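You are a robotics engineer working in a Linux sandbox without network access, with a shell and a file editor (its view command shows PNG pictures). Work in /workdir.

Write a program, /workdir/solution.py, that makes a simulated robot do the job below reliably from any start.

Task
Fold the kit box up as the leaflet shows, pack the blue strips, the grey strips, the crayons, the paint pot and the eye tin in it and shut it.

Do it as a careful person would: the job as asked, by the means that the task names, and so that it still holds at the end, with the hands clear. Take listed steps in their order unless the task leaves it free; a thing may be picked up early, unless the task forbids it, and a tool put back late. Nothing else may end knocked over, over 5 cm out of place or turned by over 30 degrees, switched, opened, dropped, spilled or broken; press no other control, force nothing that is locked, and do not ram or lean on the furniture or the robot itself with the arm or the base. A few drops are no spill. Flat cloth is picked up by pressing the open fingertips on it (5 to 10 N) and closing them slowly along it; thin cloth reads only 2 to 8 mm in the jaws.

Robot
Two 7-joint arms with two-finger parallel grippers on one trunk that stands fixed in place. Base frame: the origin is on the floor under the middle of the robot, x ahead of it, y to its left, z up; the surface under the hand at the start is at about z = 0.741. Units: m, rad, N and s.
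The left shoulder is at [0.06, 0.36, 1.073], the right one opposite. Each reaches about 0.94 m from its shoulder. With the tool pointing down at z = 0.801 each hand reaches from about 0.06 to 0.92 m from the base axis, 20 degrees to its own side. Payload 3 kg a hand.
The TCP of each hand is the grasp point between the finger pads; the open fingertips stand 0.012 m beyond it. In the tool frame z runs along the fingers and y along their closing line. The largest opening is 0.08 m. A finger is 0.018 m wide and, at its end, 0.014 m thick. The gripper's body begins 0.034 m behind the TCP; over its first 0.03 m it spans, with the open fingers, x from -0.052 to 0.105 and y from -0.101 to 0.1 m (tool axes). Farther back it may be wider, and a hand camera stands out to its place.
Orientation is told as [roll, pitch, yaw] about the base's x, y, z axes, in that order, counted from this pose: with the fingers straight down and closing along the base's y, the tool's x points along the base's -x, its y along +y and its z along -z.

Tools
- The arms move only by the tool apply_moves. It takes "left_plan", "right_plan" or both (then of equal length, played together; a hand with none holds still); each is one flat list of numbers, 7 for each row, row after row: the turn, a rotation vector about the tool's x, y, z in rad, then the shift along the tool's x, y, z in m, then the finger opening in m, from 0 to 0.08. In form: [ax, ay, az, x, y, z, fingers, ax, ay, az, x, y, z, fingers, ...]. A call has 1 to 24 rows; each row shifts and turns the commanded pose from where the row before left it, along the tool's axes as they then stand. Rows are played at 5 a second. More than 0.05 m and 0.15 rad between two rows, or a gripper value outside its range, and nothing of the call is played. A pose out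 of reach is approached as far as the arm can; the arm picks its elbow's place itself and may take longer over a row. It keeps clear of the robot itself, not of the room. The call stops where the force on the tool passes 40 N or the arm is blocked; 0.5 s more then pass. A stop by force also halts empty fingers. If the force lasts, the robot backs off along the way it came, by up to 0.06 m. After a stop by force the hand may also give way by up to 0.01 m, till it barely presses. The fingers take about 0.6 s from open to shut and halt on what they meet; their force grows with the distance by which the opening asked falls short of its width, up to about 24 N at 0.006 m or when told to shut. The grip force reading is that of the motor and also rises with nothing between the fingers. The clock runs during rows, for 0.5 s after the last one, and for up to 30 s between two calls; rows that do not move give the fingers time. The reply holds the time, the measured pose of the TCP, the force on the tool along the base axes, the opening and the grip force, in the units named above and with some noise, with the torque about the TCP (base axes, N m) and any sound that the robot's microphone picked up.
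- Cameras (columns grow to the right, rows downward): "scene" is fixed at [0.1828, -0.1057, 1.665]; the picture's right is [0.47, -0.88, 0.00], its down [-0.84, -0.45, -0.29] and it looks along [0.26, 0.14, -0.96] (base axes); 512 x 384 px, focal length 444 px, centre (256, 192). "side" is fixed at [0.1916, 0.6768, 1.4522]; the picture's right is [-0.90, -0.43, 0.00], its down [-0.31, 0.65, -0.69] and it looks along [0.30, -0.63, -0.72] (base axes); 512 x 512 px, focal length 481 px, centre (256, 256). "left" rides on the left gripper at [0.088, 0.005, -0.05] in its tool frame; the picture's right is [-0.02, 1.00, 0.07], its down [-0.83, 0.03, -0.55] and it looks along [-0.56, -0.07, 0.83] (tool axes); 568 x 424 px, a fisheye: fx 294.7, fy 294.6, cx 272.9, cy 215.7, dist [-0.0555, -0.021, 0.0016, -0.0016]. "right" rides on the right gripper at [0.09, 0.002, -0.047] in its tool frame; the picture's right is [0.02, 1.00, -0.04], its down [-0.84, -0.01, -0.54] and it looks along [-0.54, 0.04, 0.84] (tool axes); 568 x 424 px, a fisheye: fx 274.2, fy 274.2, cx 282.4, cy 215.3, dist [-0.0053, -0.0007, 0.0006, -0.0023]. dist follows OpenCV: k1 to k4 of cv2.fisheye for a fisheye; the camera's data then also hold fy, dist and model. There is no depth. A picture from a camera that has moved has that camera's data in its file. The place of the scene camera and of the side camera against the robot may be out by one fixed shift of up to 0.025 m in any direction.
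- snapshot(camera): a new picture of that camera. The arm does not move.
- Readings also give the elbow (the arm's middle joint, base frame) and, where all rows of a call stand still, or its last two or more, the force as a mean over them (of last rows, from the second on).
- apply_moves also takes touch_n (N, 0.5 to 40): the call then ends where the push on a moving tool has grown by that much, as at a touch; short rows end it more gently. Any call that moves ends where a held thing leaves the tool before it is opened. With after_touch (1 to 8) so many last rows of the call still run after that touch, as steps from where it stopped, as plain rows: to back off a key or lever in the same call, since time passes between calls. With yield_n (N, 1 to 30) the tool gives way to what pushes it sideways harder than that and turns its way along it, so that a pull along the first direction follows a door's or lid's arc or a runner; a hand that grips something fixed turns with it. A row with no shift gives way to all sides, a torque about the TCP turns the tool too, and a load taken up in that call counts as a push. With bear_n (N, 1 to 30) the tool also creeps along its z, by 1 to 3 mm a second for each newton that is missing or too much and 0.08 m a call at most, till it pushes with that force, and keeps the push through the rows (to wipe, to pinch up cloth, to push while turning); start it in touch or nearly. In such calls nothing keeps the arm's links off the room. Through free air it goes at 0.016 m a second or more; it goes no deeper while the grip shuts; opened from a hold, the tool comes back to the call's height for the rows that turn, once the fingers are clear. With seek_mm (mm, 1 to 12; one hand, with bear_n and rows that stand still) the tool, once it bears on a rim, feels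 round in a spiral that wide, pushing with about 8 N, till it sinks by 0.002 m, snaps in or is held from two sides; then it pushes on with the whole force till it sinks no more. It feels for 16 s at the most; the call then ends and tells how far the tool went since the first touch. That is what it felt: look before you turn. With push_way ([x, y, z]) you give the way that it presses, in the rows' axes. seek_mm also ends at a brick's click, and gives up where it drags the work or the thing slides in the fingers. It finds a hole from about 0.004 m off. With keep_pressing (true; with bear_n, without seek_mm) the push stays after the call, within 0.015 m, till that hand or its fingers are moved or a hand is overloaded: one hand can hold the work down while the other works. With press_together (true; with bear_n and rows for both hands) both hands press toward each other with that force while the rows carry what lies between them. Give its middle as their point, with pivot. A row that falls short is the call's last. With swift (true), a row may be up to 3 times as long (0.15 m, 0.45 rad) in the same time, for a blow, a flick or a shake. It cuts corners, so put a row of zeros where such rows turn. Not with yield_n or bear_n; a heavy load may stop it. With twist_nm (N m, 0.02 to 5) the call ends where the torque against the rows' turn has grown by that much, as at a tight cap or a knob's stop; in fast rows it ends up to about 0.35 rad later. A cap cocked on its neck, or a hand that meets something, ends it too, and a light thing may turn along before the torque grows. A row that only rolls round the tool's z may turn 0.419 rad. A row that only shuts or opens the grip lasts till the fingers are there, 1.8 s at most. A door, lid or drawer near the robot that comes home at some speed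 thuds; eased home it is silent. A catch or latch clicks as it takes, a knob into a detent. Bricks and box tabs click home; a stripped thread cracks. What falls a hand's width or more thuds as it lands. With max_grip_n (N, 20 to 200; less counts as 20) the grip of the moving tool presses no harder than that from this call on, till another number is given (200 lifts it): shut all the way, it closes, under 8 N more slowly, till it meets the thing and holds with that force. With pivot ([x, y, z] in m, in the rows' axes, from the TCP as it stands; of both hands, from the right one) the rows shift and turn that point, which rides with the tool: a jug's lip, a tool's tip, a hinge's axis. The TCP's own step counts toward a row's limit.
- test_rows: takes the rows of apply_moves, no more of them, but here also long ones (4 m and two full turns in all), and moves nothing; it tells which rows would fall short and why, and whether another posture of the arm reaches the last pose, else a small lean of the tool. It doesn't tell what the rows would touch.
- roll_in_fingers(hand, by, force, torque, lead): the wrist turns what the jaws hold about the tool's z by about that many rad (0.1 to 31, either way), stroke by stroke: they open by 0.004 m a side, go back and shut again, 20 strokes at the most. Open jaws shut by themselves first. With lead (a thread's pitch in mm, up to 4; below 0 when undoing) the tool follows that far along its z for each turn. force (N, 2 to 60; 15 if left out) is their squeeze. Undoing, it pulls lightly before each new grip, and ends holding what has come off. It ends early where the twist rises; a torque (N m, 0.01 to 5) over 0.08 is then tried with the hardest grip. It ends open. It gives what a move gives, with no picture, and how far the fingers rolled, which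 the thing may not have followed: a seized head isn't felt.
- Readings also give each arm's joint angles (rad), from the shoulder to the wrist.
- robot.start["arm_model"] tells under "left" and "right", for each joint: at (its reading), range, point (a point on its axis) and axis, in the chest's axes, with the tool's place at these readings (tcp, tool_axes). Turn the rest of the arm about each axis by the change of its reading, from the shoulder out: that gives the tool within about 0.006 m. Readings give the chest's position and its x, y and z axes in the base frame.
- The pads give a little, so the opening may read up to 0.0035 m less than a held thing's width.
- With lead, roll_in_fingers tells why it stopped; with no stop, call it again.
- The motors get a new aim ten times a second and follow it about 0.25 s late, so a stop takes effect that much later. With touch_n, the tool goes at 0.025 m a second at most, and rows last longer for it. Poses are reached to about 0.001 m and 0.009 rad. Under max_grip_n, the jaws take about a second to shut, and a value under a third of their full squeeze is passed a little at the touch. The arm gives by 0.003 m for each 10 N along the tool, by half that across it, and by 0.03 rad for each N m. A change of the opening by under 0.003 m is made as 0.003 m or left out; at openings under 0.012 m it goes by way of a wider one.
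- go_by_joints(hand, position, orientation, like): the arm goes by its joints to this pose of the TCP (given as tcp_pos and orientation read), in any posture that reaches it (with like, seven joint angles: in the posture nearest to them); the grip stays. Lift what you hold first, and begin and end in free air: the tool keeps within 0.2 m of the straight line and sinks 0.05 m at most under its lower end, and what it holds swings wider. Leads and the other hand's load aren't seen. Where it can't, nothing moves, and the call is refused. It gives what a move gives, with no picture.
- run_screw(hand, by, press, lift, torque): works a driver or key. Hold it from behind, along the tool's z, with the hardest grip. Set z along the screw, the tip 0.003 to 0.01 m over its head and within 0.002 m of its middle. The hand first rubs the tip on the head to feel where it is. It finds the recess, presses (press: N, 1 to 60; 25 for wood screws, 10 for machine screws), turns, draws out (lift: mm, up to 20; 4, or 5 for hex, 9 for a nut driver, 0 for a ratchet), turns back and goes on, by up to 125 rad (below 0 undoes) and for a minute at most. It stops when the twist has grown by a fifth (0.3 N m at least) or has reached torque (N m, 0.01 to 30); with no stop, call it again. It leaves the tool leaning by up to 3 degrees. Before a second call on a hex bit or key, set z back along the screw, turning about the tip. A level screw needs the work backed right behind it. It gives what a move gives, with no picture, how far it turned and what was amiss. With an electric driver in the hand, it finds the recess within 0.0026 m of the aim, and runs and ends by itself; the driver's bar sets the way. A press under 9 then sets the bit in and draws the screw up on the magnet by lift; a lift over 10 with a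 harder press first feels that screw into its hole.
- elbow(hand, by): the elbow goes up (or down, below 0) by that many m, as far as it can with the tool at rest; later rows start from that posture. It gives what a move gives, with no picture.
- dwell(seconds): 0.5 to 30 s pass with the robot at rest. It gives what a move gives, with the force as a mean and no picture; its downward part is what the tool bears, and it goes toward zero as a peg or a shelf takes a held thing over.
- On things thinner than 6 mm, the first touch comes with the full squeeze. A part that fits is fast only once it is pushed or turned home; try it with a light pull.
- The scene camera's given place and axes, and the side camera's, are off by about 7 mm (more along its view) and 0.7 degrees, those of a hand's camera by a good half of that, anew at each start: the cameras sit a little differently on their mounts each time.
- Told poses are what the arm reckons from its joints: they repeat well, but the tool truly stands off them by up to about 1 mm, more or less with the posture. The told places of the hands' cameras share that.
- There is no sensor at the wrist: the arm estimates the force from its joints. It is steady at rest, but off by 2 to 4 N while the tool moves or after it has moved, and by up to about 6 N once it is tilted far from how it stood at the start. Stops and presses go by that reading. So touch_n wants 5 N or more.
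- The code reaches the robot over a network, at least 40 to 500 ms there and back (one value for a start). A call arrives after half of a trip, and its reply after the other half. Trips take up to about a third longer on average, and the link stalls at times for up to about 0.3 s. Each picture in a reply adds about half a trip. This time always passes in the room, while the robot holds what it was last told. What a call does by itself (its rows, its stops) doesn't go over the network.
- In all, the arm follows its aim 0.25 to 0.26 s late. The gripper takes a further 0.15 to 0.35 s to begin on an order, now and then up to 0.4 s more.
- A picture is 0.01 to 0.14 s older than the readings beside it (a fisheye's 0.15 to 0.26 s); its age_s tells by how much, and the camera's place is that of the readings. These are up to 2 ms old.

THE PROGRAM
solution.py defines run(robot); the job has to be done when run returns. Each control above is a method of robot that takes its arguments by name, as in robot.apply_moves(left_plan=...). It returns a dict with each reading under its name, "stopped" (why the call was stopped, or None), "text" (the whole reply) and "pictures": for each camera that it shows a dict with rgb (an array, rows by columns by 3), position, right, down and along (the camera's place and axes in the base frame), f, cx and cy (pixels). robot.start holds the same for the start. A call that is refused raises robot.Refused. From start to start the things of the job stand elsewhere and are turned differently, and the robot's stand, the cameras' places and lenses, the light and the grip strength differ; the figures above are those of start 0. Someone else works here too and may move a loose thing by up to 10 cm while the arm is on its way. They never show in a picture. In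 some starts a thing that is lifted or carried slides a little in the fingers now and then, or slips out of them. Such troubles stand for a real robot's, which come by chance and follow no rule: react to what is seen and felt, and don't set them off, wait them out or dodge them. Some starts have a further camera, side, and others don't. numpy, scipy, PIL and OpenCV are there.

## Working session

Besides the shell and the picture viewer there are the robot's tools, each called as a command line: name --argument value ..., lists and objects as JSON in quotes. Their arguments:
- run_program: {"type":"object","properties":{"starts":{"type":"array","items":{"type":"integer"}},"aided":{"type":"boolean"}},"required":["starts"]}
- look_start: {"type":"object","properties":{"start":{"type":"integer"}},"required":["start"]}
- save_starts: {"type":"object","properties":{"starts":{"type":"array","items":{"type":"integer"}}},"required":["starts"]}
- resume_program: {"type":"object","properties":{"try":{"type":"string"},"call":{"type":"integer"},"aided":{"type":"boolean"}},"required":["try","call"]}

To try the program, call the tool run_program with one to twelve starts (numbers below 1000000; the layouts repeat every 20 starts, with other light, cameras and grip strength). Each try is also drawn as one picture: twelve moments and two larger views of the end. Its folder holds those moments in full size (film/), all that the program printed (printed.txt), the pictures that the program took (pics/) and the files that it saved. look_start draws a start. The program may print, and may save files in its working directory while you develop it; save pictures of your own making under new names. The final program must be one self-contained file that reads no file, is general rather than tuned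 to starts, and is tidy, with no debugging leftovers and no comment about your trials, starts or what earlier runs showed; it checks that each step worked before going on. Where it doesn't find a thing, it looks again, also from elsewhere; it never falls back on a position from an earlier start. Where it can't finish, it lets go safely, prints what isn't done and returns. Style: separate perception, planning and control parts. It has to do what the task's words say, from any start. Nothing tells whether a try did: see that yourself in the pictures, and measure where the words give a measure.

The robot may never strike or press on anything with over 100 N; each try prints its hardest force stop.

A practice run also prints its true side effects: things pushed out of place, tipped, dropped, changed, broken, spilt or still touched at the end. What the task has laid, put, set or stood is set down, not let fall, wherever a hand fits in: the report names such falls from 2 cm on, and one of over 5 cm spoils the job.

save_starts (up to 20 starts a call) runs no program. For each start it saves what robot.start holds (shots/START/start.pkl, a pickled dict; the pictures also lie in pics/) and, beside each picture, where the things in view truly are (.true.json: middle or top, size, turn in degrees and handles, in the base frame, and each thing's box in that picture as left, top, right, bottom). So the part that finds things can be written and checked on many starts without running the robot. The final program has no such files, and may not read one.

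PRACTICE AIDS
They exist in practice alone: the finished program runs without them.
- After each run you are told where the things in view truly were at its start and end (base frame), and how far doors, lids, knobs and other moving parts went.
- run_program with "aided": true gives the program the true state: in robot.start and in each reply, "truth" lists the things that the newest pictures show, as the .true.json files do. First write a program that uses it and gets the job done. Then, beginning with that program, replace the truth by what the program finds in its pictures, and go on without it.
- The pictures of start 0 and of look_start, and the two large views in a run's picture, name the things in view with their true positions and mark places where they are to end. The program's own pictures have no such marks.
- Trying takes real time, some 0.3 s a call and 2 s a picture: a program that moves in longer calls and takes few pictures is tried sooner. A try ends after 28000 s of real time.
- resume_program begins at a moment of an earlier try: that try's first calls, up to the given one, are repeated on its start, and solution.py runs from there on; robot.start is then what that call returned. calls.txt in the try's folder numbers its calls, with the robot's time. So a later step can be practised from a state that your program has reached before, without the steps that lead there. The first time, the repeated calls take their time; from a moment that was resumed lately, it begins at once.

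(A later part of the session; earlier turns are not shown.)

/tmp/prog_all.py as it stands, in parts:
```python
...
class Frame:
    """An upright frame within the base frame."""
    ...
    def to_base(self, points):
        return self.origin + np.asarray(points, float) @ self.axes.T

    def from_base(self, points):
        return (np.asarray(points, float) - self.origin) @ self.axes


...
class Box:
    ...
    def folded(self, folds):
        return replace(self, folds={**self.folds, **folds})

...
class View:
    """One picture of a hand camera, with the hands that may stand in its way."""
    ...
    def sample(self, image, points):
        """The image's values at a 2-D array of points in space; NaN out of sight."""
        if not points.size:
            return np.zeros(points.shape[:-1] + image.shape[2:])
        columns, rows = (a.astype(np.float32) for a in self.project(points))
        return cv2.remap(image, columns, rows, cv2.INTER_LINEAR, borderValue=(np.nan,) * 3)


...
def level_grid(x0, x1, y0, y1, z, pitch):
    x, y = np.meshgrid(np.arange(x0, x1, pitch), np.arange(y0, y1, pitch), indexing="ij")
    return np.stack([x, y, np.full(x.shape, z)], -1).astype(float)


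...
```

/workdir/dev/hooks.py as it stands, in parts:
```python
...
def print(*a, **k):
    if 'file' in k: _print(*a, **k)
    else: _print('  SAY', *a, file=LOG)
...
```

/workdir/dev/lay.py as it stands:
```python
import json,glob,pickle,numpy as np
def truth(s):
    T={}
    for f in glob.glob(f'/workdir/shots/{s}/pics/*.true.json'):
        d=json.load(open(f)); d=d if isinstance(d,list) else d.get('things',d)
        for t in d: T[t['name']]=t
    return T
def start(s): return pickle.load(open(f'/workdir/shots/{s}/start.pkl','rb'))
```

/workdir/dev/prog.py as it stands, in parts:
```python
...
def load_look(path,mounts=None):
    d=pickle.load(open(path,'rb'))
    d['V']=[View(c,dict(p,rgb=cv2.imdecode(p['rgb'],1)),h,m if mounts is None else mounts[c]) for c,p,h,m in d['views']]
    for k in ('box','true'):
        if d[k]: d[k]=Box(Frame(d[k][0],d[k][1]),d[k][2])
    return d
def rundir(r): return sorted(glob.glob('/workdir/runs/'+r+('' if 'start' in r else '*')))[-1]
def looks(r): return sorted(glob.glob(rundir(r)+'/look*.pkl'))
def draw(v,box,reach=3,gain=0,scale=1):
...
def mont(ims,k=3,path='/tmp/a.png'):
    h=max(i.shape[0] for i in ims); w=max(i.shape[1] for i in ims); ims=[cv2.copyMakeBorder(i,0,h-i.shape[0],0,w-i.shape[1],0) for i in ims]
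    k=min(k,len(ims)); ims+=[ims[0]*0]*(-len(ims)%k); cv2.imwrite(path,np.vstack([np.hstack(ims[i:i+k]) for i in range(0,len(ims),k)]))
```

```bash
cd /workdir && ./lg 052 '==|=[0-9-]|STOP|shut|raise|GOAL' | grep -v swing | cut -c1-170
```

```text
052_start11
== 6 far_front_ear call 137 t=310.4
#138 release<take_places | l[30.3,254.9,24.0] F[-2,-1,0] g59.7 | fbe=88 nbe=88 nfe=-12 ns=82 | box[-1, 0, 0] y-0
#142 hold<fold_ear | l[-12.6,109.8,8.5] F[-2,0,-2] g79.7 | fs=83
  FIT#147 [455.6 149.3 746.9] y1.1 n172 0.76 err[ 0.3 -2.3 -0.4] -0.1 fs=82~0.4(83)
#149 fold_ear<g | r[77.6,-43.8,37.3] F[-1,-2,0] g50.5 | ffe=142
#150 fold_ear<g | r[78.3,-43.2,37.6] F[0,0,1] g12.9 | ffe=167 fs=88
#151 fold_ear<g | r[46.5,-58.7,80.2] F[0,-1,1] g79.9 | ffe=88
  FIT#155 [455.7 148.8 746.9] y1.1 n195 0.83 err[-0.8 -1.7 -0.4] -0.1 fs=87~0.4(87)
== 7 near_front_ear call 155 t=350.0
  FIT#165 [455.7 149.  746.9] y1.2 n182 0.78 err[-0.8 -2.  -0.4] -0.2 ns=82~0.4(82)
#167 fold_ear<g | r[-78.0,-42.7,37.5] F[0,-2,0] g49.6 | nfe=143
#168 fold_ear<g | r[-78.3,-42.8,37.8] F[-1,-2,0] g15.8 | nfe=163 ns=86
#169 fold_ear<g | r[-46.6,-58.7,80.3] F[2,-1,-1] g79.7 | nfe=88
  FIT#173 [455.6 148.9 746.9] y1.1 n202 0.84 err[-0.6 -1.9 -0.4] -0.1 ns=86~0.4(87)
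== 8 fold_front call 173 t=382.2
#189 press<fold_front | r[1.9,-186.6,16.9] F[0,-14,3] g61.5 | FW=4 IW=10 WT=10
#190 fold_front | r[7.1,-175.9,41.5] F[3,-4,1] g62.1 | FW=6 IW=39 WT=18
#191 fold_front | r[22.5,-167.0,67.6] F[2,-4,1] g61.5 | FW=28 IW=42 WT=21
#192 fold_front | r[40.4,-94.1,74.2] F[3,-2,3] g61.7 | FW=84 IW=46
#196 push<fold_front | r[50.0,-74.7,68.9] F[0,-3,4] g55.4 | ffe=90 FW=90 IW=48 WT=26
#197 push<fold_front | r[51.7,-63.5,64.4] F[0,-3,2] g40.1 | IW=52 WT=29
#198 push<fold_front | r[51.6,-63.8,58.0] F[-1,0,6] g40.6 | IW=61
#199 push<fold_front | r[51.4,-65.1,47.1] F[1,0,5] g40.5 | IW=80
#200 push<fold_front | r[51.3,-65.0,37.3] F[-1,0,6] g32.6 | IW=99
#201 push<fold_front | r[51.3,-67.1,29.8] F[0,1,4] g25.7 | FW=89 IW=117
#202 push<fold_front | r[51.2,-68.6,24.2] F[-1,0,4] g19.9 | FW=90 IW=125 WT=32
#203 push<fold_front | r[51.5,-68.4,17.5] F[0,1,8] g20.2 | WT=35
== 9 latch call 203 t=432.7
#204 push<latch | r[44.6,-73.9,15.2] F[-3,2,1] g14.6 | IW=122 WT=49 | box[-1, -2, 0] y-1 | STOP the held thing left the tool
#206 push<latch | r[41.9,-75.4,14.9] F[2,0,0] g10.0 | WT=56 | STOP the held thing left the tool
#208 press<latch | r[43.5,-74.1,9.9] F[-7,-10,30] g12.6 | IW=107 WT=69
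#209 press<latch | r[44.1,-74.2,7.6] F[-5,-8,30] g12.4 | IW=91 WT=89 | SND heard: click, click
== 10 bring_lid_near call 211 t=452.7
#213 take_places<grip_tray | l[-12.9,370.5,124.7] F[-2,-2,-2] g79.7 | r[39.8,-183.0,125.5] F[0,0,1] g80.1 | nfe=90
  FIT#218 [453.8 146.2 746.9] y0.4 n371 0.87 err[ 0.2  0.8 -0.4] -0.4 FW=89~1.3(89)
#219 grip_tray<bring_lid_near | r[0.0,-73.5,19.5] F[1,0,2] g39.9 | ns=89
#220 grip_tray<bring_lid_near | r[0.0,-73.5,19.6] F[1,0,2] g9.5 | IW=93
  GOAL [455.  145.  746.9] 0 edge 268 0.1
#223 let_go_of_tray<bring_lid_near | r[-0.0,-72.6,19.5] F[0,0,1] g39.6 | WT=86
== 11 near_wing call 224 t=471.1
#239 press<lift_flap | r[-120.7,184.1,19.5] F[-11,-2,0] g0.0 | l=-2 nw=26 t=2 | box[5, 1, 1] y1
#240 lift_flap<fold_flap | r[-131.1,184.3,5.8] F[-1,0,1] g0.0 | l=0 nw=7
#244 press<lift_flap | r[-118.1,183.7,16.9] F[-12,-2,1] g0.0 | nw=31
#245 lift_flap<fold_flap | r[-79.0,185.6,26.3] F[-5,2,0] g0.0 | nw=104
#246 fold_flap<g | r[-58.1,183.4,13.1] F[-2,3,2] g0.0 | nw=159
#248 fold_flap<g | r[-102.8,183.3,78.8] F[-1,0,0] g0.0 | nw=92
  FIT#252 [461.4 146.5 746.9] y1.4 n171 0.56 err[-0.4 -0.5 -0.4] -0.4 nw=119~4.7(92)
== 12 far_wing call 252 t=528.6
#268 press<lift_flap | l[120.1,234.5,21.9] F[6,1,-3] g0.0 | fw=35 | box[2, 3, 0] y1
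#269 lift_flap<fold_flap | l[135.7,230.8,3.1] F[-2,-1,2] g0.0 | fw=13
#272 press<lift_flap | l[117.1,232.7,18.1] F[6,-2,0] g0.0 | fw=42
#273 lift_flap<fold_flap | l[82.4,232.3,25.6] F[4,-1,4] g0.0 | fw=102
#274 fold_flap<g | l[60.3,232.0,10.8] F[4,-3,2] g0.0 | fw=161
#276 fold_flap<g | l[103.4,232.0,79.0] F[-1,-2,-1] g0.0 | fw=93
  FIT#280 [464.5 148.5 746.9] y1.7 n192 0.84 err[-0.5  0.6 -0.4] 0.3 fw=93~0.5(93)
== 13 tuck call 280 t=581.4
#296 press<lift_flap | l[29.6,311.6,21.7] F[-1,7,2] g0.0 | t=36
#297 lift_flap<fold_flap | l[29.5,324.7,3.4] F[0,-1,1] g0.0 | t=13
#301 press<lift_flap | l[29.5,309.6,17.7] F[-2,6,1] g0.0 | t=42
#302 lift_flap<fold_flap | l[29.9,274.8,24.6] F[-3,3,2] g0.0 | t=104
#303 fold_flap<g | l[29.7,265.9,21.5] F[-2,1,2] g0.0 | t=123
#304 fold_flap<g | l[29.3,296.6,79.3] F[-3,-1,0] g0.0 | t=64
  FIT#308 [464.5 149.8 746.9] y1.6 n172 0.74 err[-0.5 -0.8 -0.4] -0.6 t=49~0.5(64)
== 14 raise_back_wall call 308 t=631.1
  FIT#315 [462.8 148.  746.9] y1.3 n270 0.64 err[ 0.2  0.  -0.4] -0.3 FW=87~1.2(89)
#316 grip_tray<raise_back_wall | r[0.1,-73.0,18.6] F[-1,0,1] g39.9
#317 grip_tray<raise_back_wall | r[0.2,-73.1,19.7] F[-1,0,2] g9.5 | IW=95
  GOAL [465.  150.  746.9] 0 edge 268 0.1
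#318 carry_tray<raise_back_wall | r[-0.1,-73.0,20.0] F[0,-1,0] g9.5 | box[0, 0, 0] y0
#319 raise_back_wall | l[-0.0,323.2,112.2] F[-3,0,2] g65.6
#320 raise_back_wall | r[-0.0,-84.1,20.1] F[-1,-1,1] g9.5 | box[1, -11, 39] y0
#321 raise_back_wall | l[-0.5,217.5,113.0] F[-2,0,3] g65.6
#322 raise_back_wall | l[0.3,176.4,129.6] F[-3,2,3] g65.6 | r[0.2,-72.5,21.3] F[1,-3,1] g9.5 | l=12 | box[1, 2, 4] y0
#323 raise_back_wall | l[0.2,84.2,54.7] F[-3,3,1] g65.6 | BW=90 fbe=90 l=4 nbe=90 | box[1, 1, 1] y0
#325 raise_back_wall | l[0.2,284.8,102.3] F[-4,0,0] g65.6 | l=0
#326 let_go_of_tray<raise_back_wall | r[-0.9,-72.9,19.9] F[1,-1,2] g9.5
#327 let_go_of_tray<raise_back_wall | r[-0.8,-73.2,19.0] F[0,0,2] g39.4 | WT=83
#328 let_go_of_tray<raise_back_wall | r[0.1,-73.6,79.7] F[0,0,0] g39.4
  FIT#332 [465.9 149.7 746.9] y-0.4 n147 0.41 err[-0.9  1.3 -0.4] 0.4 BW=37~4.4(90) l=-1~6.0(0)
== 15 pack call 332 t=697.5
== 16 shut call 332 t=697.5
#333 shut | r[-0.3,-85.5,35.1] F[0,-2,0] g69.5
#334 shut | l[17.7,229.4,66.6] F[-4,-2,1] g65.6
#335 shut | l[17.8,79.4,77.6] F[-5,2,2] g65.6 | BW=88 | box[-1, 7, 18] y-1
#336 shut | l[21.2,56.8,81.8] F[-2,1,3] g65.6 | BW=91 fbe=107 nbe=107 | box[0, -13, 20] y-1 | STOP the force on the tool passed its limit at 46 N
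== end 336 711.4 {'t': 64, 'fw': 93, 'ns': 89, 'nbe': 107, 'nw': 92, 'BW': 91, 'nfe': 91, 'fbe': 107, 'IW': 96, 'WT': 83, 'FW': 90, 'ffe': 91, 'fs': 89}
```

View /workdir/runs/052_start11/film.png

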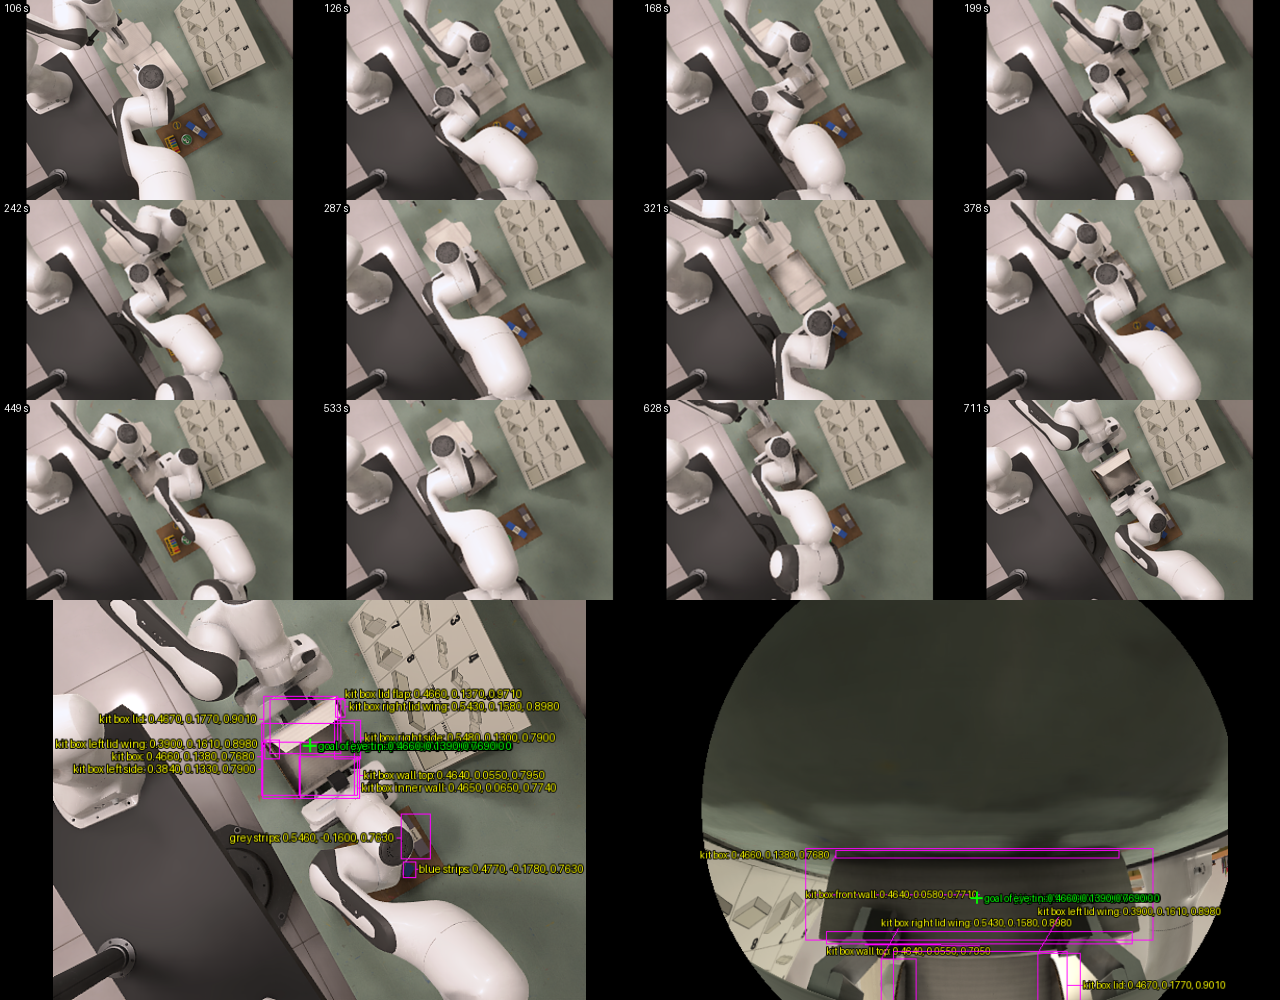

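```bash
cd /workdir && cut -c1-200 runs/043_start0/log.txt | head -30; cut -c1-200 runs/044_start0/log.txt | head -40; sed -n '/^def run/,$p' runs/044_start0/solution.py; sed -n '/^def run/,$p' runs/043_start0/solution.py | head -20
```

```text
#155  | l [ 29.1 325.1   8. ] F[ 2.  -0.5  0. ] g0.0 | lbe=92 llw=91 ls=89 rbe=95 rlw=91 rs=89 | box[0. 0. 1.] y2 t0
#156  | l [ 29.4 325.    1.6] F[ 1.1 -0.   0.6] g0.0 | 
#157 edge  | l [ 29.5 319.3   1.7] F[ 0.1  0.2 -1.6] g0.0 |  | STOP row 9 (left hand): touch
#158  | l [ 29.7 320.1   2. ] F[-0.1  0.  -0.9] g0.0 | 
#159 table | l [ 29.4 319.6   0.1] F[0.8 0.1 0.7] g0.0 |  | STOP row 7 (left hand): touch
#160 lift | l [ 30.2 310.7  21.4] F[ 2.7  8.8 -0.2] g0.0 | lf=36 | box[-1. -1.  1.] y2 t0
#161  | l [ 28.6 324.5   3.9] F[1.1 1.  0.1] g0.0 ERR[-0.7 -3.1 -0.2] 0.5 | lf=13 | box[-1.  0.  1.] y2 t0
#162  | l [ 29.5 323.    1. ] F[ 0.3 -0.7 -0.5] g0.0 | 
#163 edge2 | l [ 29.2 317.7   1.1] F[ 1.4  2.9 -0.7] g0.0 |  | STOP row 8 (left hand): touch
#164 lift2 | l [ 29.1 308.8  16.9] F[2.  8.5 1. ] g0.0 | lf=40 | box[-1. -1.  1.] y2 t0
off [-0.1 -2.7  0.2]
#165 up | l [ 28.9 273.1  24.9] F[-0.1  4.7  1.5] g0.0 ERR[-0.2 -2.   0.2] 0.2 | lf=104
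#166 over | l [ 29.1 265.2  22.5] F[ 0.3  4.5 -0.5] g0.0 | lf=120 | box[-1.  0.  1.] y2 t0
#167 off | l [ 29.5 293.5  75.9] F[ 1.5  0.  -0.6] g0.0 ERR[ 0.4 -3.   0.7] 0.2 | lf=63
#168  | r [-10.2 147.4  19.8] F[-2.2 -1.   1.2] g60.1 ERR[ -0.2  -2.8 -16.3] 0.9 |  | box[-2. -2.  1.] y2 t0
#169  | r [-10.1 147.6  89.9] F[-1.8 -1.5  1.9] g60.1 | 
frame [0.465  0.131  0.7413] 2.0
#170  | l [ -0.3 390.5 118.6] F[ 1.4  0.1 -0.6] g0.0 ERR[-0.3  0.5 -1.4] 0.2 |  | box[0. 0. 1.] y2 t0
#171  | r [  0.5 -72.4  20. ] F[-1.5 -0.5  0.8] g9.7 | fw=90 iw=94 lfe=90 rfe=90 wt=86 | box[0. 1. 1.] y2 t0
#172 slide | r [ 0.2  3.  21.6] F[-1.1 -1.9  2.2] g9.7 |  | box[-0. 76.  2.] y2 t0
frame [0.462  0.207  0.7413] 2.0
#173 wait | l [  0.8 323.8 112.4] F[-0.7  1.3 -1.6] g60.1 |  | box[-0. -1.  2.] y2 t0
#174 tilt | r [  0.4 -83.7  20.2] F[-4.1 -1.4  1.8] g9.7 |  | box[ -0. -11.  40.] y2 t30
#175 under | l [ -0.5 218.4 112.9] F[ 0.4  1.  -0.8] g60.1 |  | box[ -0. -11.  40.] y2 t29
#176 down | r [  0.5 -73.4  20.9] F[-2.3 -2.4  2.5] g9.7 | l [ -0.6 175.9 129.7] F[ 0.   0.2 -1.9] g60.1 | l=12 | box[0. 0. 5.] y2 t2
#177 up | l [ -0.3 132.9 151.1] F[-0.3  2.  -2. ] g60.1 | 
#178 push | l [ -0.2 117.  112.3] F[ 0.5  2.7 -1.1] g60.1 | l=10
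#179 push | l [ -0.2 105.9  82.6] F[-0.1  1.5 -2.4] g60.1 | bw=70 l=7
#180 push | l [-0.2 94.9 61.4] F[ 0.5  1.3 -0.2] g60.1 | bw=78 l=4 | box[0. 0. 4.] y2 t2
#181 push | l [-0.6 83.7 53.7] F[ 1.   2.3 -1.1] g60.1 | bw=91 | box[0. 0. 2.] y2 t0
#192 turn | l [-22.2  55.4  61. ] F[1.7 1.4 0.8] g69.8 | bw=91 fw=89 l=72 lbe=94 lf=63 llw=90 rbe=95 rlw=91 rs=89 wt=84 | box[ 1. -0.  1.] y2 t0
#193 turn | l [-21.8  52.7  53.9] F[2.1 1.  0. ] g69.8 | l=69 lbe=92
#194 round | r [-14.7 -93.9  86. ] F[-2.9 -5.   1.5] g59.7 |  | box[ 1. -1.  1.] y2 t0
#195 tuck | r [-14.3 -84.1  70.9] F[-3.2 -3.4  2.2] g59.7 | lf=75 | box[ 2. -0.  1.] y2 t0
#196 tuck | r [-14.8 -75.2  66.9] F[-3.3 -4.4  2. ] g59.7 | lf=87 | box[1. 2. 1.] y2 t0
#197 tuck | r [-14.3 -66.5  66.1] F[-3.3 -5.2  1.8] g59.7 | l=72 lf=97 | box[1. 5. 1.] y2 t0
#198 both | r [-14.4 -67.2  60.2] F[-4.2 -3.7  2.4] g59.7 | l [-21.7  52.9  52.6] F[1.2 0.4 1.4] g70.2 | bw=88 l=76 lf=96
#199 in | r [-14.5 -66.8  60.2] F[-4.6 -1.9  2.5] g59.7 | l [-21.4  52.6  50.9] F[ 0.7  0.5 -0.1] g69.8 | l=81 lf=93 | box[2. 5. 1.] y2 t0
#200 in | r [-14.5 -74.6  60.4] F[-3.  -2.1  1.5] g59.7 | l [-21.5  52.6  49.9] F[ 1.8  0.8 -0.6] g69.8 | bw=86 l=84 lbe=89 rbe=89 | box[1. 4. 1.] y2 t0
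#201 in | r [ -14.6 -106.4   70.5] F[-3.3 -1.7  1. ] g59.7 | l [-21.7  52.6  48.2] F[1.5 0.2 0.2] g70.2 | l=87 lf=90 | box[2. 4. 1.] y2 t0
#202 home | l [-22.7  51.7  44. ] F[ 1.2 -0.   2.6] g70.2 | bw=88 l=94 lf=86 | box[1. 4. 1.] y2 t0
#203 dwell | 
#204 off | l [-22.2  56.2 104.5] F[-0.3  1.9 -2. ] g69.8 | 
{'wt': 83.8, 'fw': 89.4, 'lf': 85.3, 'l': 94.4, 'bw': 87.7, 'lbe': 89.8, 'llw': 90.1, 'rbe': 89.8, 'rlw': 90.8, 'rs': 89.6}
#205 dwell | 
{'wt': 83.8, 'fw': 89.4, 'lf': 85.3, 'l': 94.4, 'bw': 87.7, 'lbe': 89.8, 'llw': 90.1, 'rbe': 89.8, 'rlw': 90.8, 'rs': 89.6}
#206 snap right None | ls=90
#207 snap side None | 
{'wt': 83.8, 'fw': 89.4, 'lf': 85.3, 'l': 94.4, 'bw': 87.7, 'lbe': 89.8, 'llw': 90.1, 'rbe': 89.8, 'rlw': 90.8, 'rs': 89.6, 'ls': 89.6}
def run(robot):
    r = Rob(robot, (0.462, 0.207, 0.7413), 2.0, 191)
    L, Rr = H
    shut2(r)
    r.by(L, [0, 4, 60], step=3, tag='off')
    log(r.angles()); r.dwell(30); log(r.angles())
    r.snap('right'); r.snap('side'); log(r.angles())
def run(robot):
    r = Rob(robot, (0.467, 0.133, 0.7413), 2.0, 154)
    L, Rr = H
    flap(r, L, (30, 267), 90, 38.5, 0, 118, 22)
    r.unhold(Rr); r.by(Rr, [0, 0, 70]); r.truebox()
    r.go(L, (0, 390, 120))
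    r.path({Rr: [((0, -73, 90), ori(180), 40), ((0, -73, 20), ori(180), 40), ((0, -73, 20), ori(180), 7)]})
    r.by(Rr, [0, 75, 0.5], g=7, step=8, tag='slide'); r.truebox()
    raise_lid(r)
    r.by(Rr, [0, 0, -1.5]); r.by(Rr, [0, 0, 0], g=40); r.by(Rr, [0, 0, 80], tag='free'); r.truebox()
    shut(r)
    r.by(L, [0, 4, 60], step=3, tag='off')
    log(r.angles()); r.dwell(30); log(r.angles())
    r.snap('right')
```

```bash
cd /workdir
cd dev && python3 - <<'E'
from prog import *
ims=[]
for n in (252,308,332):
    d=load_look(rundir('052_start11')+f'/look{n}.pkl'); b=d['true']
    if n==332: b=b.folded({'back wall':45})
    for v in d['V']: ims.append(draw(v,b))
mont(ims,2)
E
```

```text
(no output)
```

View /tmp/a.png

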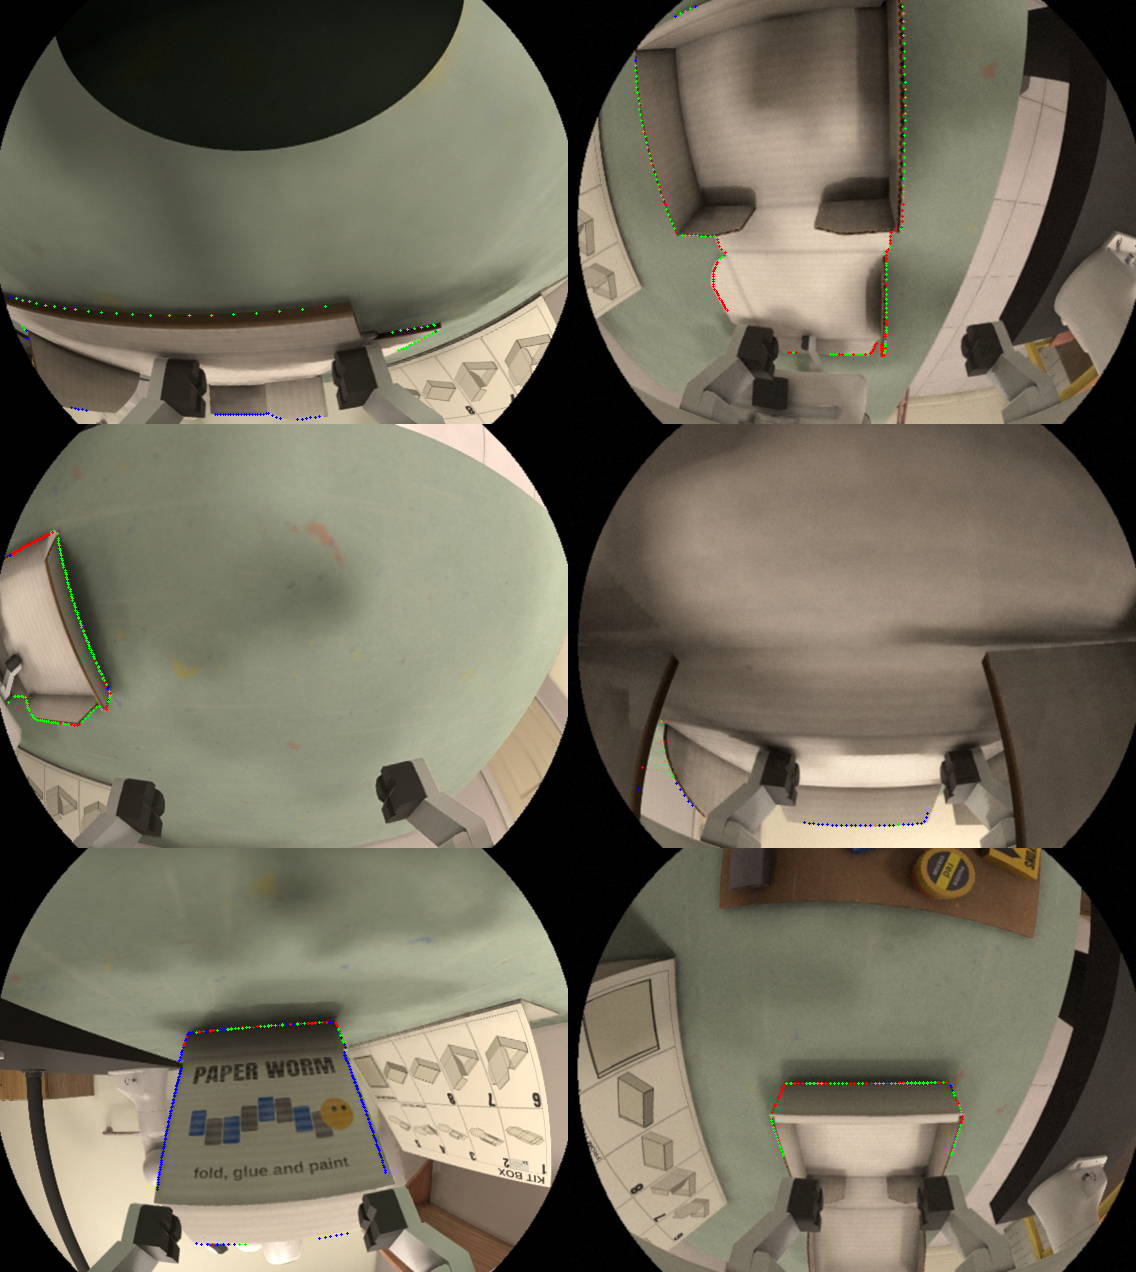

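```bash
cd /workdir/dev
python3 - <<'E'
from prog import *
from lay import *
ims=[]
for s in range(20):
    S=start(s); T=truth(s); v=View('right',S['pictures']['right'],[],np.zeros(7)); c=np.array(T['packing board']['centre'])*1000
    g=level_grid(c[0]-150,c[0]+150,c[1]-125,c[1]+125,c[2]+22,1.0)[::-1,::-1]
    ims.append(np.nan_to_num(v.sample(v.rgb,g))[...,::-1].astype(np.uint8))
    # leaflet clearance
    Lf=T['box leaflet']; F=Frame(np.r_[np.array(Lf['centre'][:2])*1000,0],Lf['yaw']+90); o=[]
    for n in ('blue strips','grey strips','crayons'):
        t=T[n]; G=Frame(np.r_[np.array(t['centre'][:2])*1000,0],t['yaw']); P=F.from_base(G.to_base([(x,y,0) for x in(-21,21) for y in (-101,101)]))
        o.append(np.maximum(-96.5+43-P[:,0],np.abs(P[:,1])-210).min())
    print(s,np.round(o),end=' | ')
mont(ims,5)
E
```

```text
Traceback (most recent call last):
  File "<stdin>", line 9, in <module>
KeyError: 'box leaflet'
```

View /tmp/a.png

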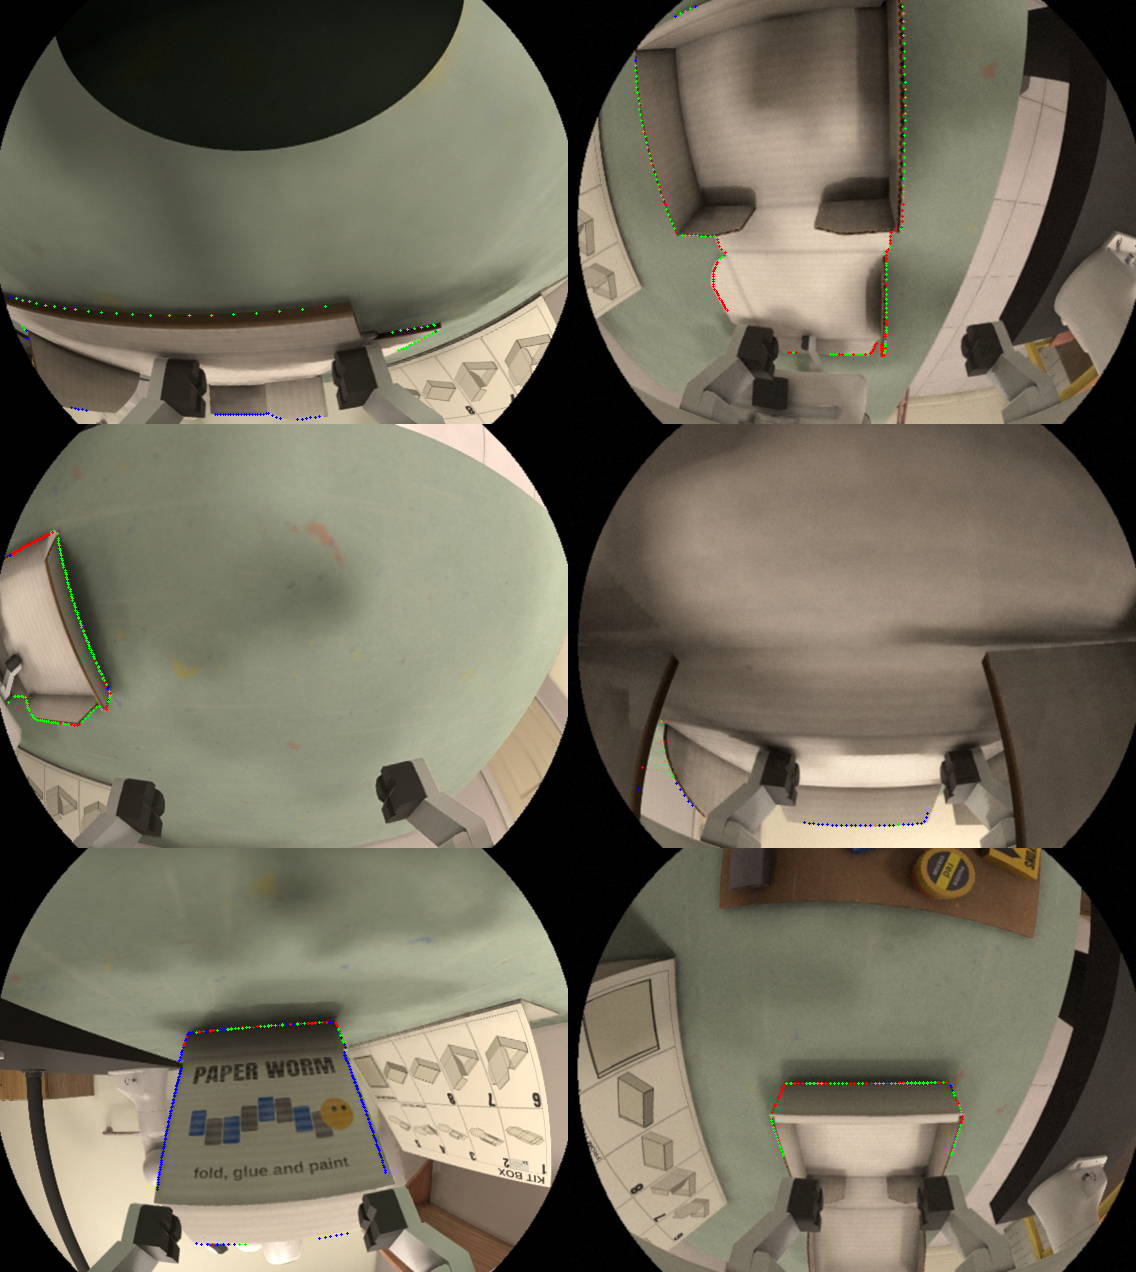

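```bash
cd /workdir/dev && python3 - <<'E'
from prog import *
from lay import *
ims=[]
for s in range(20):
    S=start(s); T=truth(s); v=View('right',S['pictures']['right'],[],np.zeros(7)); c=np.array(T['packing board']['centre'])*1000
    g=level_grid(c[0]-150,c[0]+150,c[1]-125,c[1]+125,c[2]+22,1.0)[::-1,::-1]
    ims.append(np.nan_to_num(v.sample(v.rgb,g))[...,::-1].astype(np.uint8))
    if 'box leaflet' not in T: continue
    Lf=T['box leaflet']; F=Frame(np.r_[np.array(Lf['centre'][:2])*1000,0],Lf['yaw']+90); o=[]
    for n in ('blue strips','grey strips','crayons'):
        t=T[n]; G=Frame(np.r_[np.array(t['centre'][:2])*1000,0],t['yaw']); P=F.from_base(G.to_base([(x,y,0) for x in(-21,21) for y in (-101,101)]))
        o.append(np.maximum(-96.5+43-P[:,0],np.abs(P[:,1])-210).min())
    print(s,np.round(o),end=' | ')
mont(ims,5)
E
```

```text
1 [ 84. 152. 270.] | 2 [ 40.  89. 194.] | 3 [ 78.  33. 181.] | 6 [ 78. 101. 221.] | 7 [102. 122. 225.] | Traceback (most recent call last):
  File "<stdin>", line 5, in <module>
KeyError: 'packing board'
```

```bash
cd /workdir/dev && python3 - <<'E'
from prog import *
from lay import *
ims=[]; N=('blue strips','grey strips','crayons','paint pot','eye tin')
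for s in range(20):
    S=start(s); T=truth(s); v=View('right',S['pictures']['right'],[],np.zeros(7)); c=np.mean([T[n]['centre'] for n in N if n in T],0)*1000
    g=level_grid(c[0]-150,c[0]+150,c[1]-125,c[1]+125,c[2]+8,1.0)[::-1,::-1]
    ims.append(np.nan_to_num(v.sample(v.rgb,g))[...,::-1].astype(np.uint8))
    if 'box leaflet' not in T: continue
    Lf=T['box leaflet']; F=Frame(np.r_[np.array(Lf['centre'][:2])*1000,0],Lf['yaw']+90); o=[]
    for n in N[:3]:
        t=T[n]; G=Frame(np.r_[np.array(t['centre'][:2])*1000,0],t['yaw']); P=F.from_base(G.to_base([(x,y,0) for x in(-21,21) for y in (-101,101)]))
        o.append(np.maximum(-96.5+43-P[:,0],np.abs(P[:,1])-210).min())
    print(s,np.round(min(o)),end=' | ')
mont(ims,5)
E
```

```text
1 84.0 | 2 40.0 | 3 33.0 | 6 78.0 | 7 102.0 | 8 47.0 | 9 120.0 | 10 160.0 | 11 76.0 | 13 71.0 | 16 83.0 | 18 92.0 | 19 115.0 | 
```

View /tmp/a.png

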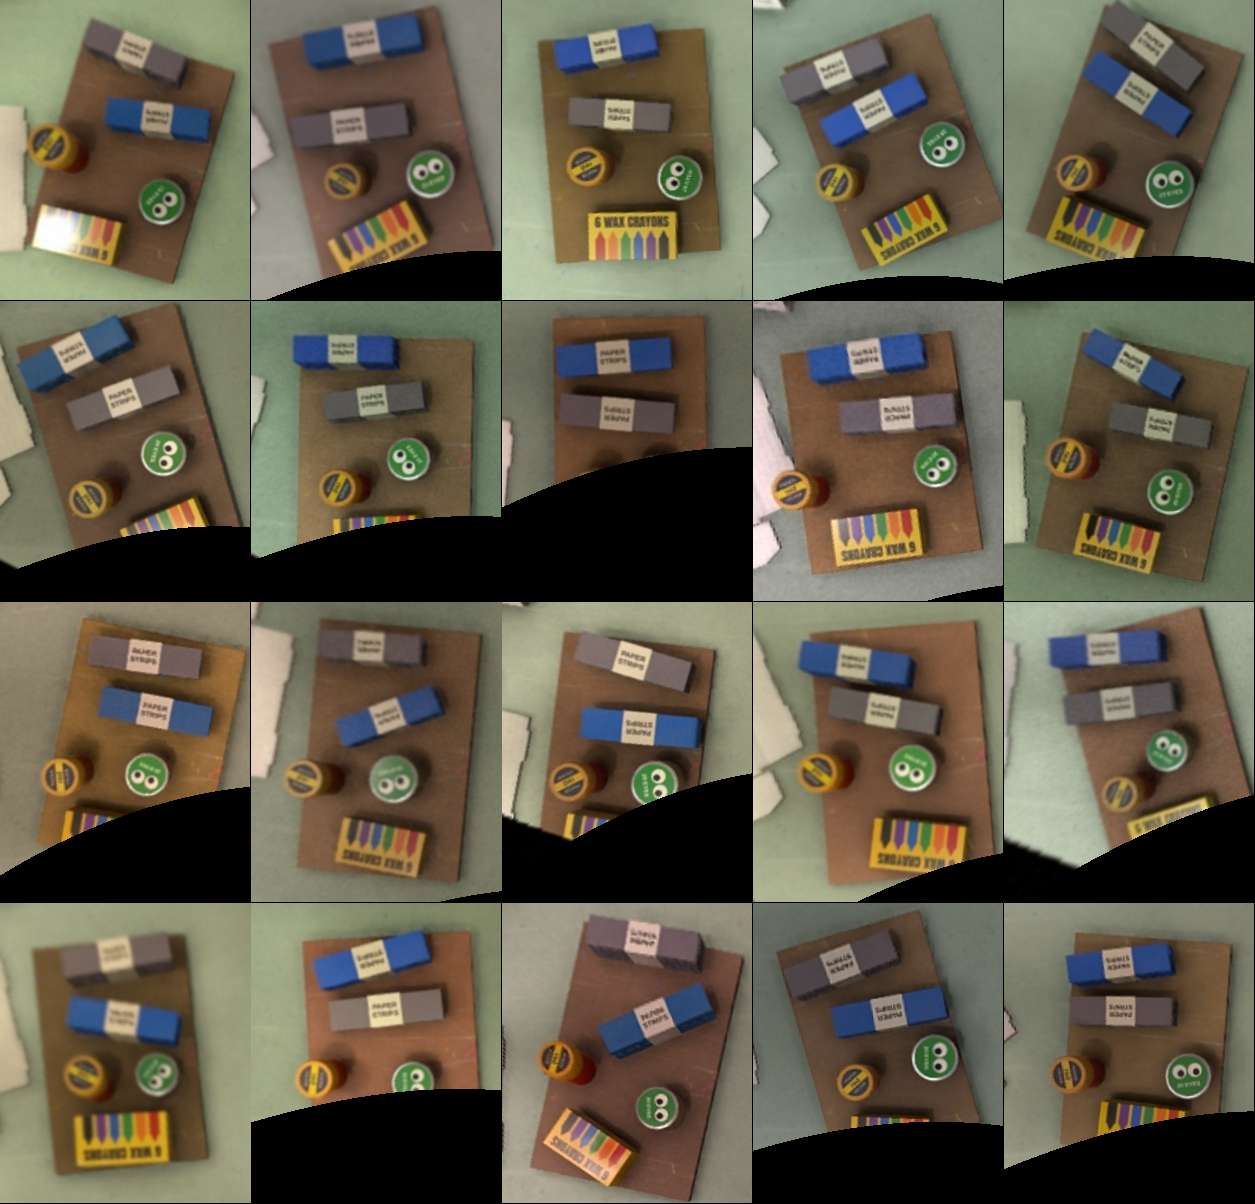

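```bash
cd /workdir/dev && python3 - <<'E'
from prog import *
from lay import *
N=('blue strips','grey strips','crayons','paint pot','eye tin')
def fr(t): return Frame(np.r_[np.array(t['centre'][:2])*1000,t['foot_top_z'][1]*1000],t['yaw'])
def sd(t,P):
    q=fr(t).from_base(P)[:,:2]; h=np.array(t['size'][:2])*500
    if t['name'] in N[3:]: return np.linalg.norm(q,axis=1)-h[0]
    q=np.abs(q)-h; return np.linalg.norm(np.maximum(q,0),axis=1)+np.minimum(q.max(1),0)
for s in range(20):
    T=truth(s); o=[]
    for i,n in enumerate(N[:3]):
        t=T[n]; r=[]
        for off in (0,-20,20):
            g=[]
            for side in (1,-1):
                for d in range(40):
                    P=fr(t).to_base([(off+x,side*(t['size'][1]*500+d),0) for x in (-9,-4,0,4,9)])
                    if min(sd(T[m],P).min() for m in N[i+1:] if m in T)<0: break
                g.append(d)
            r.append(min(g))
        o.append(r)
    print(s,o,[np.round(np.array(T[n]['size'])*1000).astype(int).tolist() for n in N[1:] if n in T])
rows=[]
for r in ('046_start3','049_start8','049_start11'):
    L=looks(r); M={v.camera:v.mount if len(v.mount)==7 else np.r_[v.mount,0] for v in load_look(L[4])['V']}; T=truth(int(r.split('start')[1]))
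    V=[v for f in L[:12] for v in load_look(f,M)['V'] if v.camera=='right']; row=[]
    for n in N:
        t=T[n]; k=t['size'][0]*1000/dict(zip(N,(107,107,85,37,45)))[n]; hx=62 if n in N[:3] else 30
        g=fr(t).to_base(level_grid(-hx,hx,-30,30,0,.3).transpose(1,0,2)[::-1]*k); c=fr(t).origin
        ok=[v for v in V if np.isfinite(v.sample(v.greenness,g)).mean()>.9]; v=min(ok,key=lambda v:np.linalg.norm((v.eye-c)*(2,2,1)))
        row.append(np.nan_to_num(v.sample(v.rgb,g))[...,::-1].astype(np.uint8))
    rows.append(np.hstack(row))
cv2.imwrite('/tmp/a.png',np.vstack(rows))
E
```

```text
0 [[25, 24, 30], [39, 39, 39], [39, 39, 37]] [[101, 28, 18], [80, 43, 18], [40, 40, 36], [45, 45, 21]]
1 [[39, 39, 39], [22, 22, 39], [26, 28, 33]] [[115, 32, 20], [88, 47, 19], [35, 35, 32], [47, 47, 23]]
2 [[39, 39, 33], [28, 39, 23], [39, 31, 24]] [[101, 28, 19], [88, 47, 18], [37, 37, 35], [45, 45, 23]]
3 [[23, 21, 25], [39, 39, 39], [39, 39, 33]] [[109, 30, 19], [79, 43, 18], [37, 37, 35], [46, 46, 23]]
4 [[17, 15, 18], [39, 39, 39], [39, 39, 13]] [[111, 31, 20], [89, 48, 17], [34, 34, 35], [48, 48, 21]]
5 [[27, 30, 25], [33, 39, 30], [39, 29, 35]] [[111, 31, 17], [80, 43, 19], [36, 36, 34], [45, 45, 22]]
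6 [[27, 24, 29], [39, 39, 29], [28, 38, 14]] [[99, 27, 18], [81, 44, 17], [35, 35, 32], [42, 42, 22]]
7 [[25, 21, 29], [39, 27, 39], [25, 19, 14]] [[114, 31, 19], [82, 44, 19], [37, 37, 34], [44, 44, 23]]
8 [[28, 29, 26], [39, 21, 39], [39, 39, 39]] [[115, 32, 17], [87, 47, 17], [38, 38, 35], [43, 43, 23]]
9 [[29, 39, 22], [34, 28, 39], [39, 23, 39]] [[102, 28, 19], [80, 43, 18], [39, 39, 34], [46, 46, 23]]
10 [[21, 20, 22], [39, 39, 39], [39, 26, 26]] [[111, 31, 18], [85, 46, 18], [36, 36, 37], [43, 43, 22]]
11 [[25, 33, 24], [39, 39, 39], [25, 27, 28]] [[101, 28, 17], [82, 44, 17], [36, 36, 37], [47, 47, 23]]
12 [[20, 16, 35], [39, 39, 39], [39, 23, 17]] [[114, 31, 18], [80, 43, 19], [37, 37, 33], [46, 46, 22]]
13 [[13, 14, 13], [39, 15, 39], [31, 39, 31]] [[109, 30, 19], [92, 50, 17], [38, 38, 32], [47, 47, 21]]
14 [[27, 26, 29], [39, 25, 39], [39, 14, 38]] [[113, 31, 19], [85, 46, 17], [35, 35, 36], [42, 42, 22]]
15 [[34, 28, 21], [39, 39, 39], [31, 19, 17]] [[109, 30, 18], [91, 49, 18], [37, 37, 33], [42, 42, 21]]
16 [[20, 23, 16], [39, 39, 39], [18, 13, 39]] [[113, 31, 17], [87, 47, 19], [36, 36, 34], [42, 42, 20]]
17 [[39, 39, 38], [39, 39, 39], [39, 31, 39]] [[111, 31, 18], [79, 43, 17], [35, 35, 32], [42, 42, 23]]
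18 [[32, 17, 29], [39, 39, 39], [39, 39, 18]] [[114, 31, 19], [79, 43, 19], [36, 36, 33], [47, 47, 21]]
19 [[20, 22, 17], [39, 39, 37], [39, 18, 39]] [[105, 29, 19], [87, 47, 18], [36, 36, 37], [47, 47, 21]]
```

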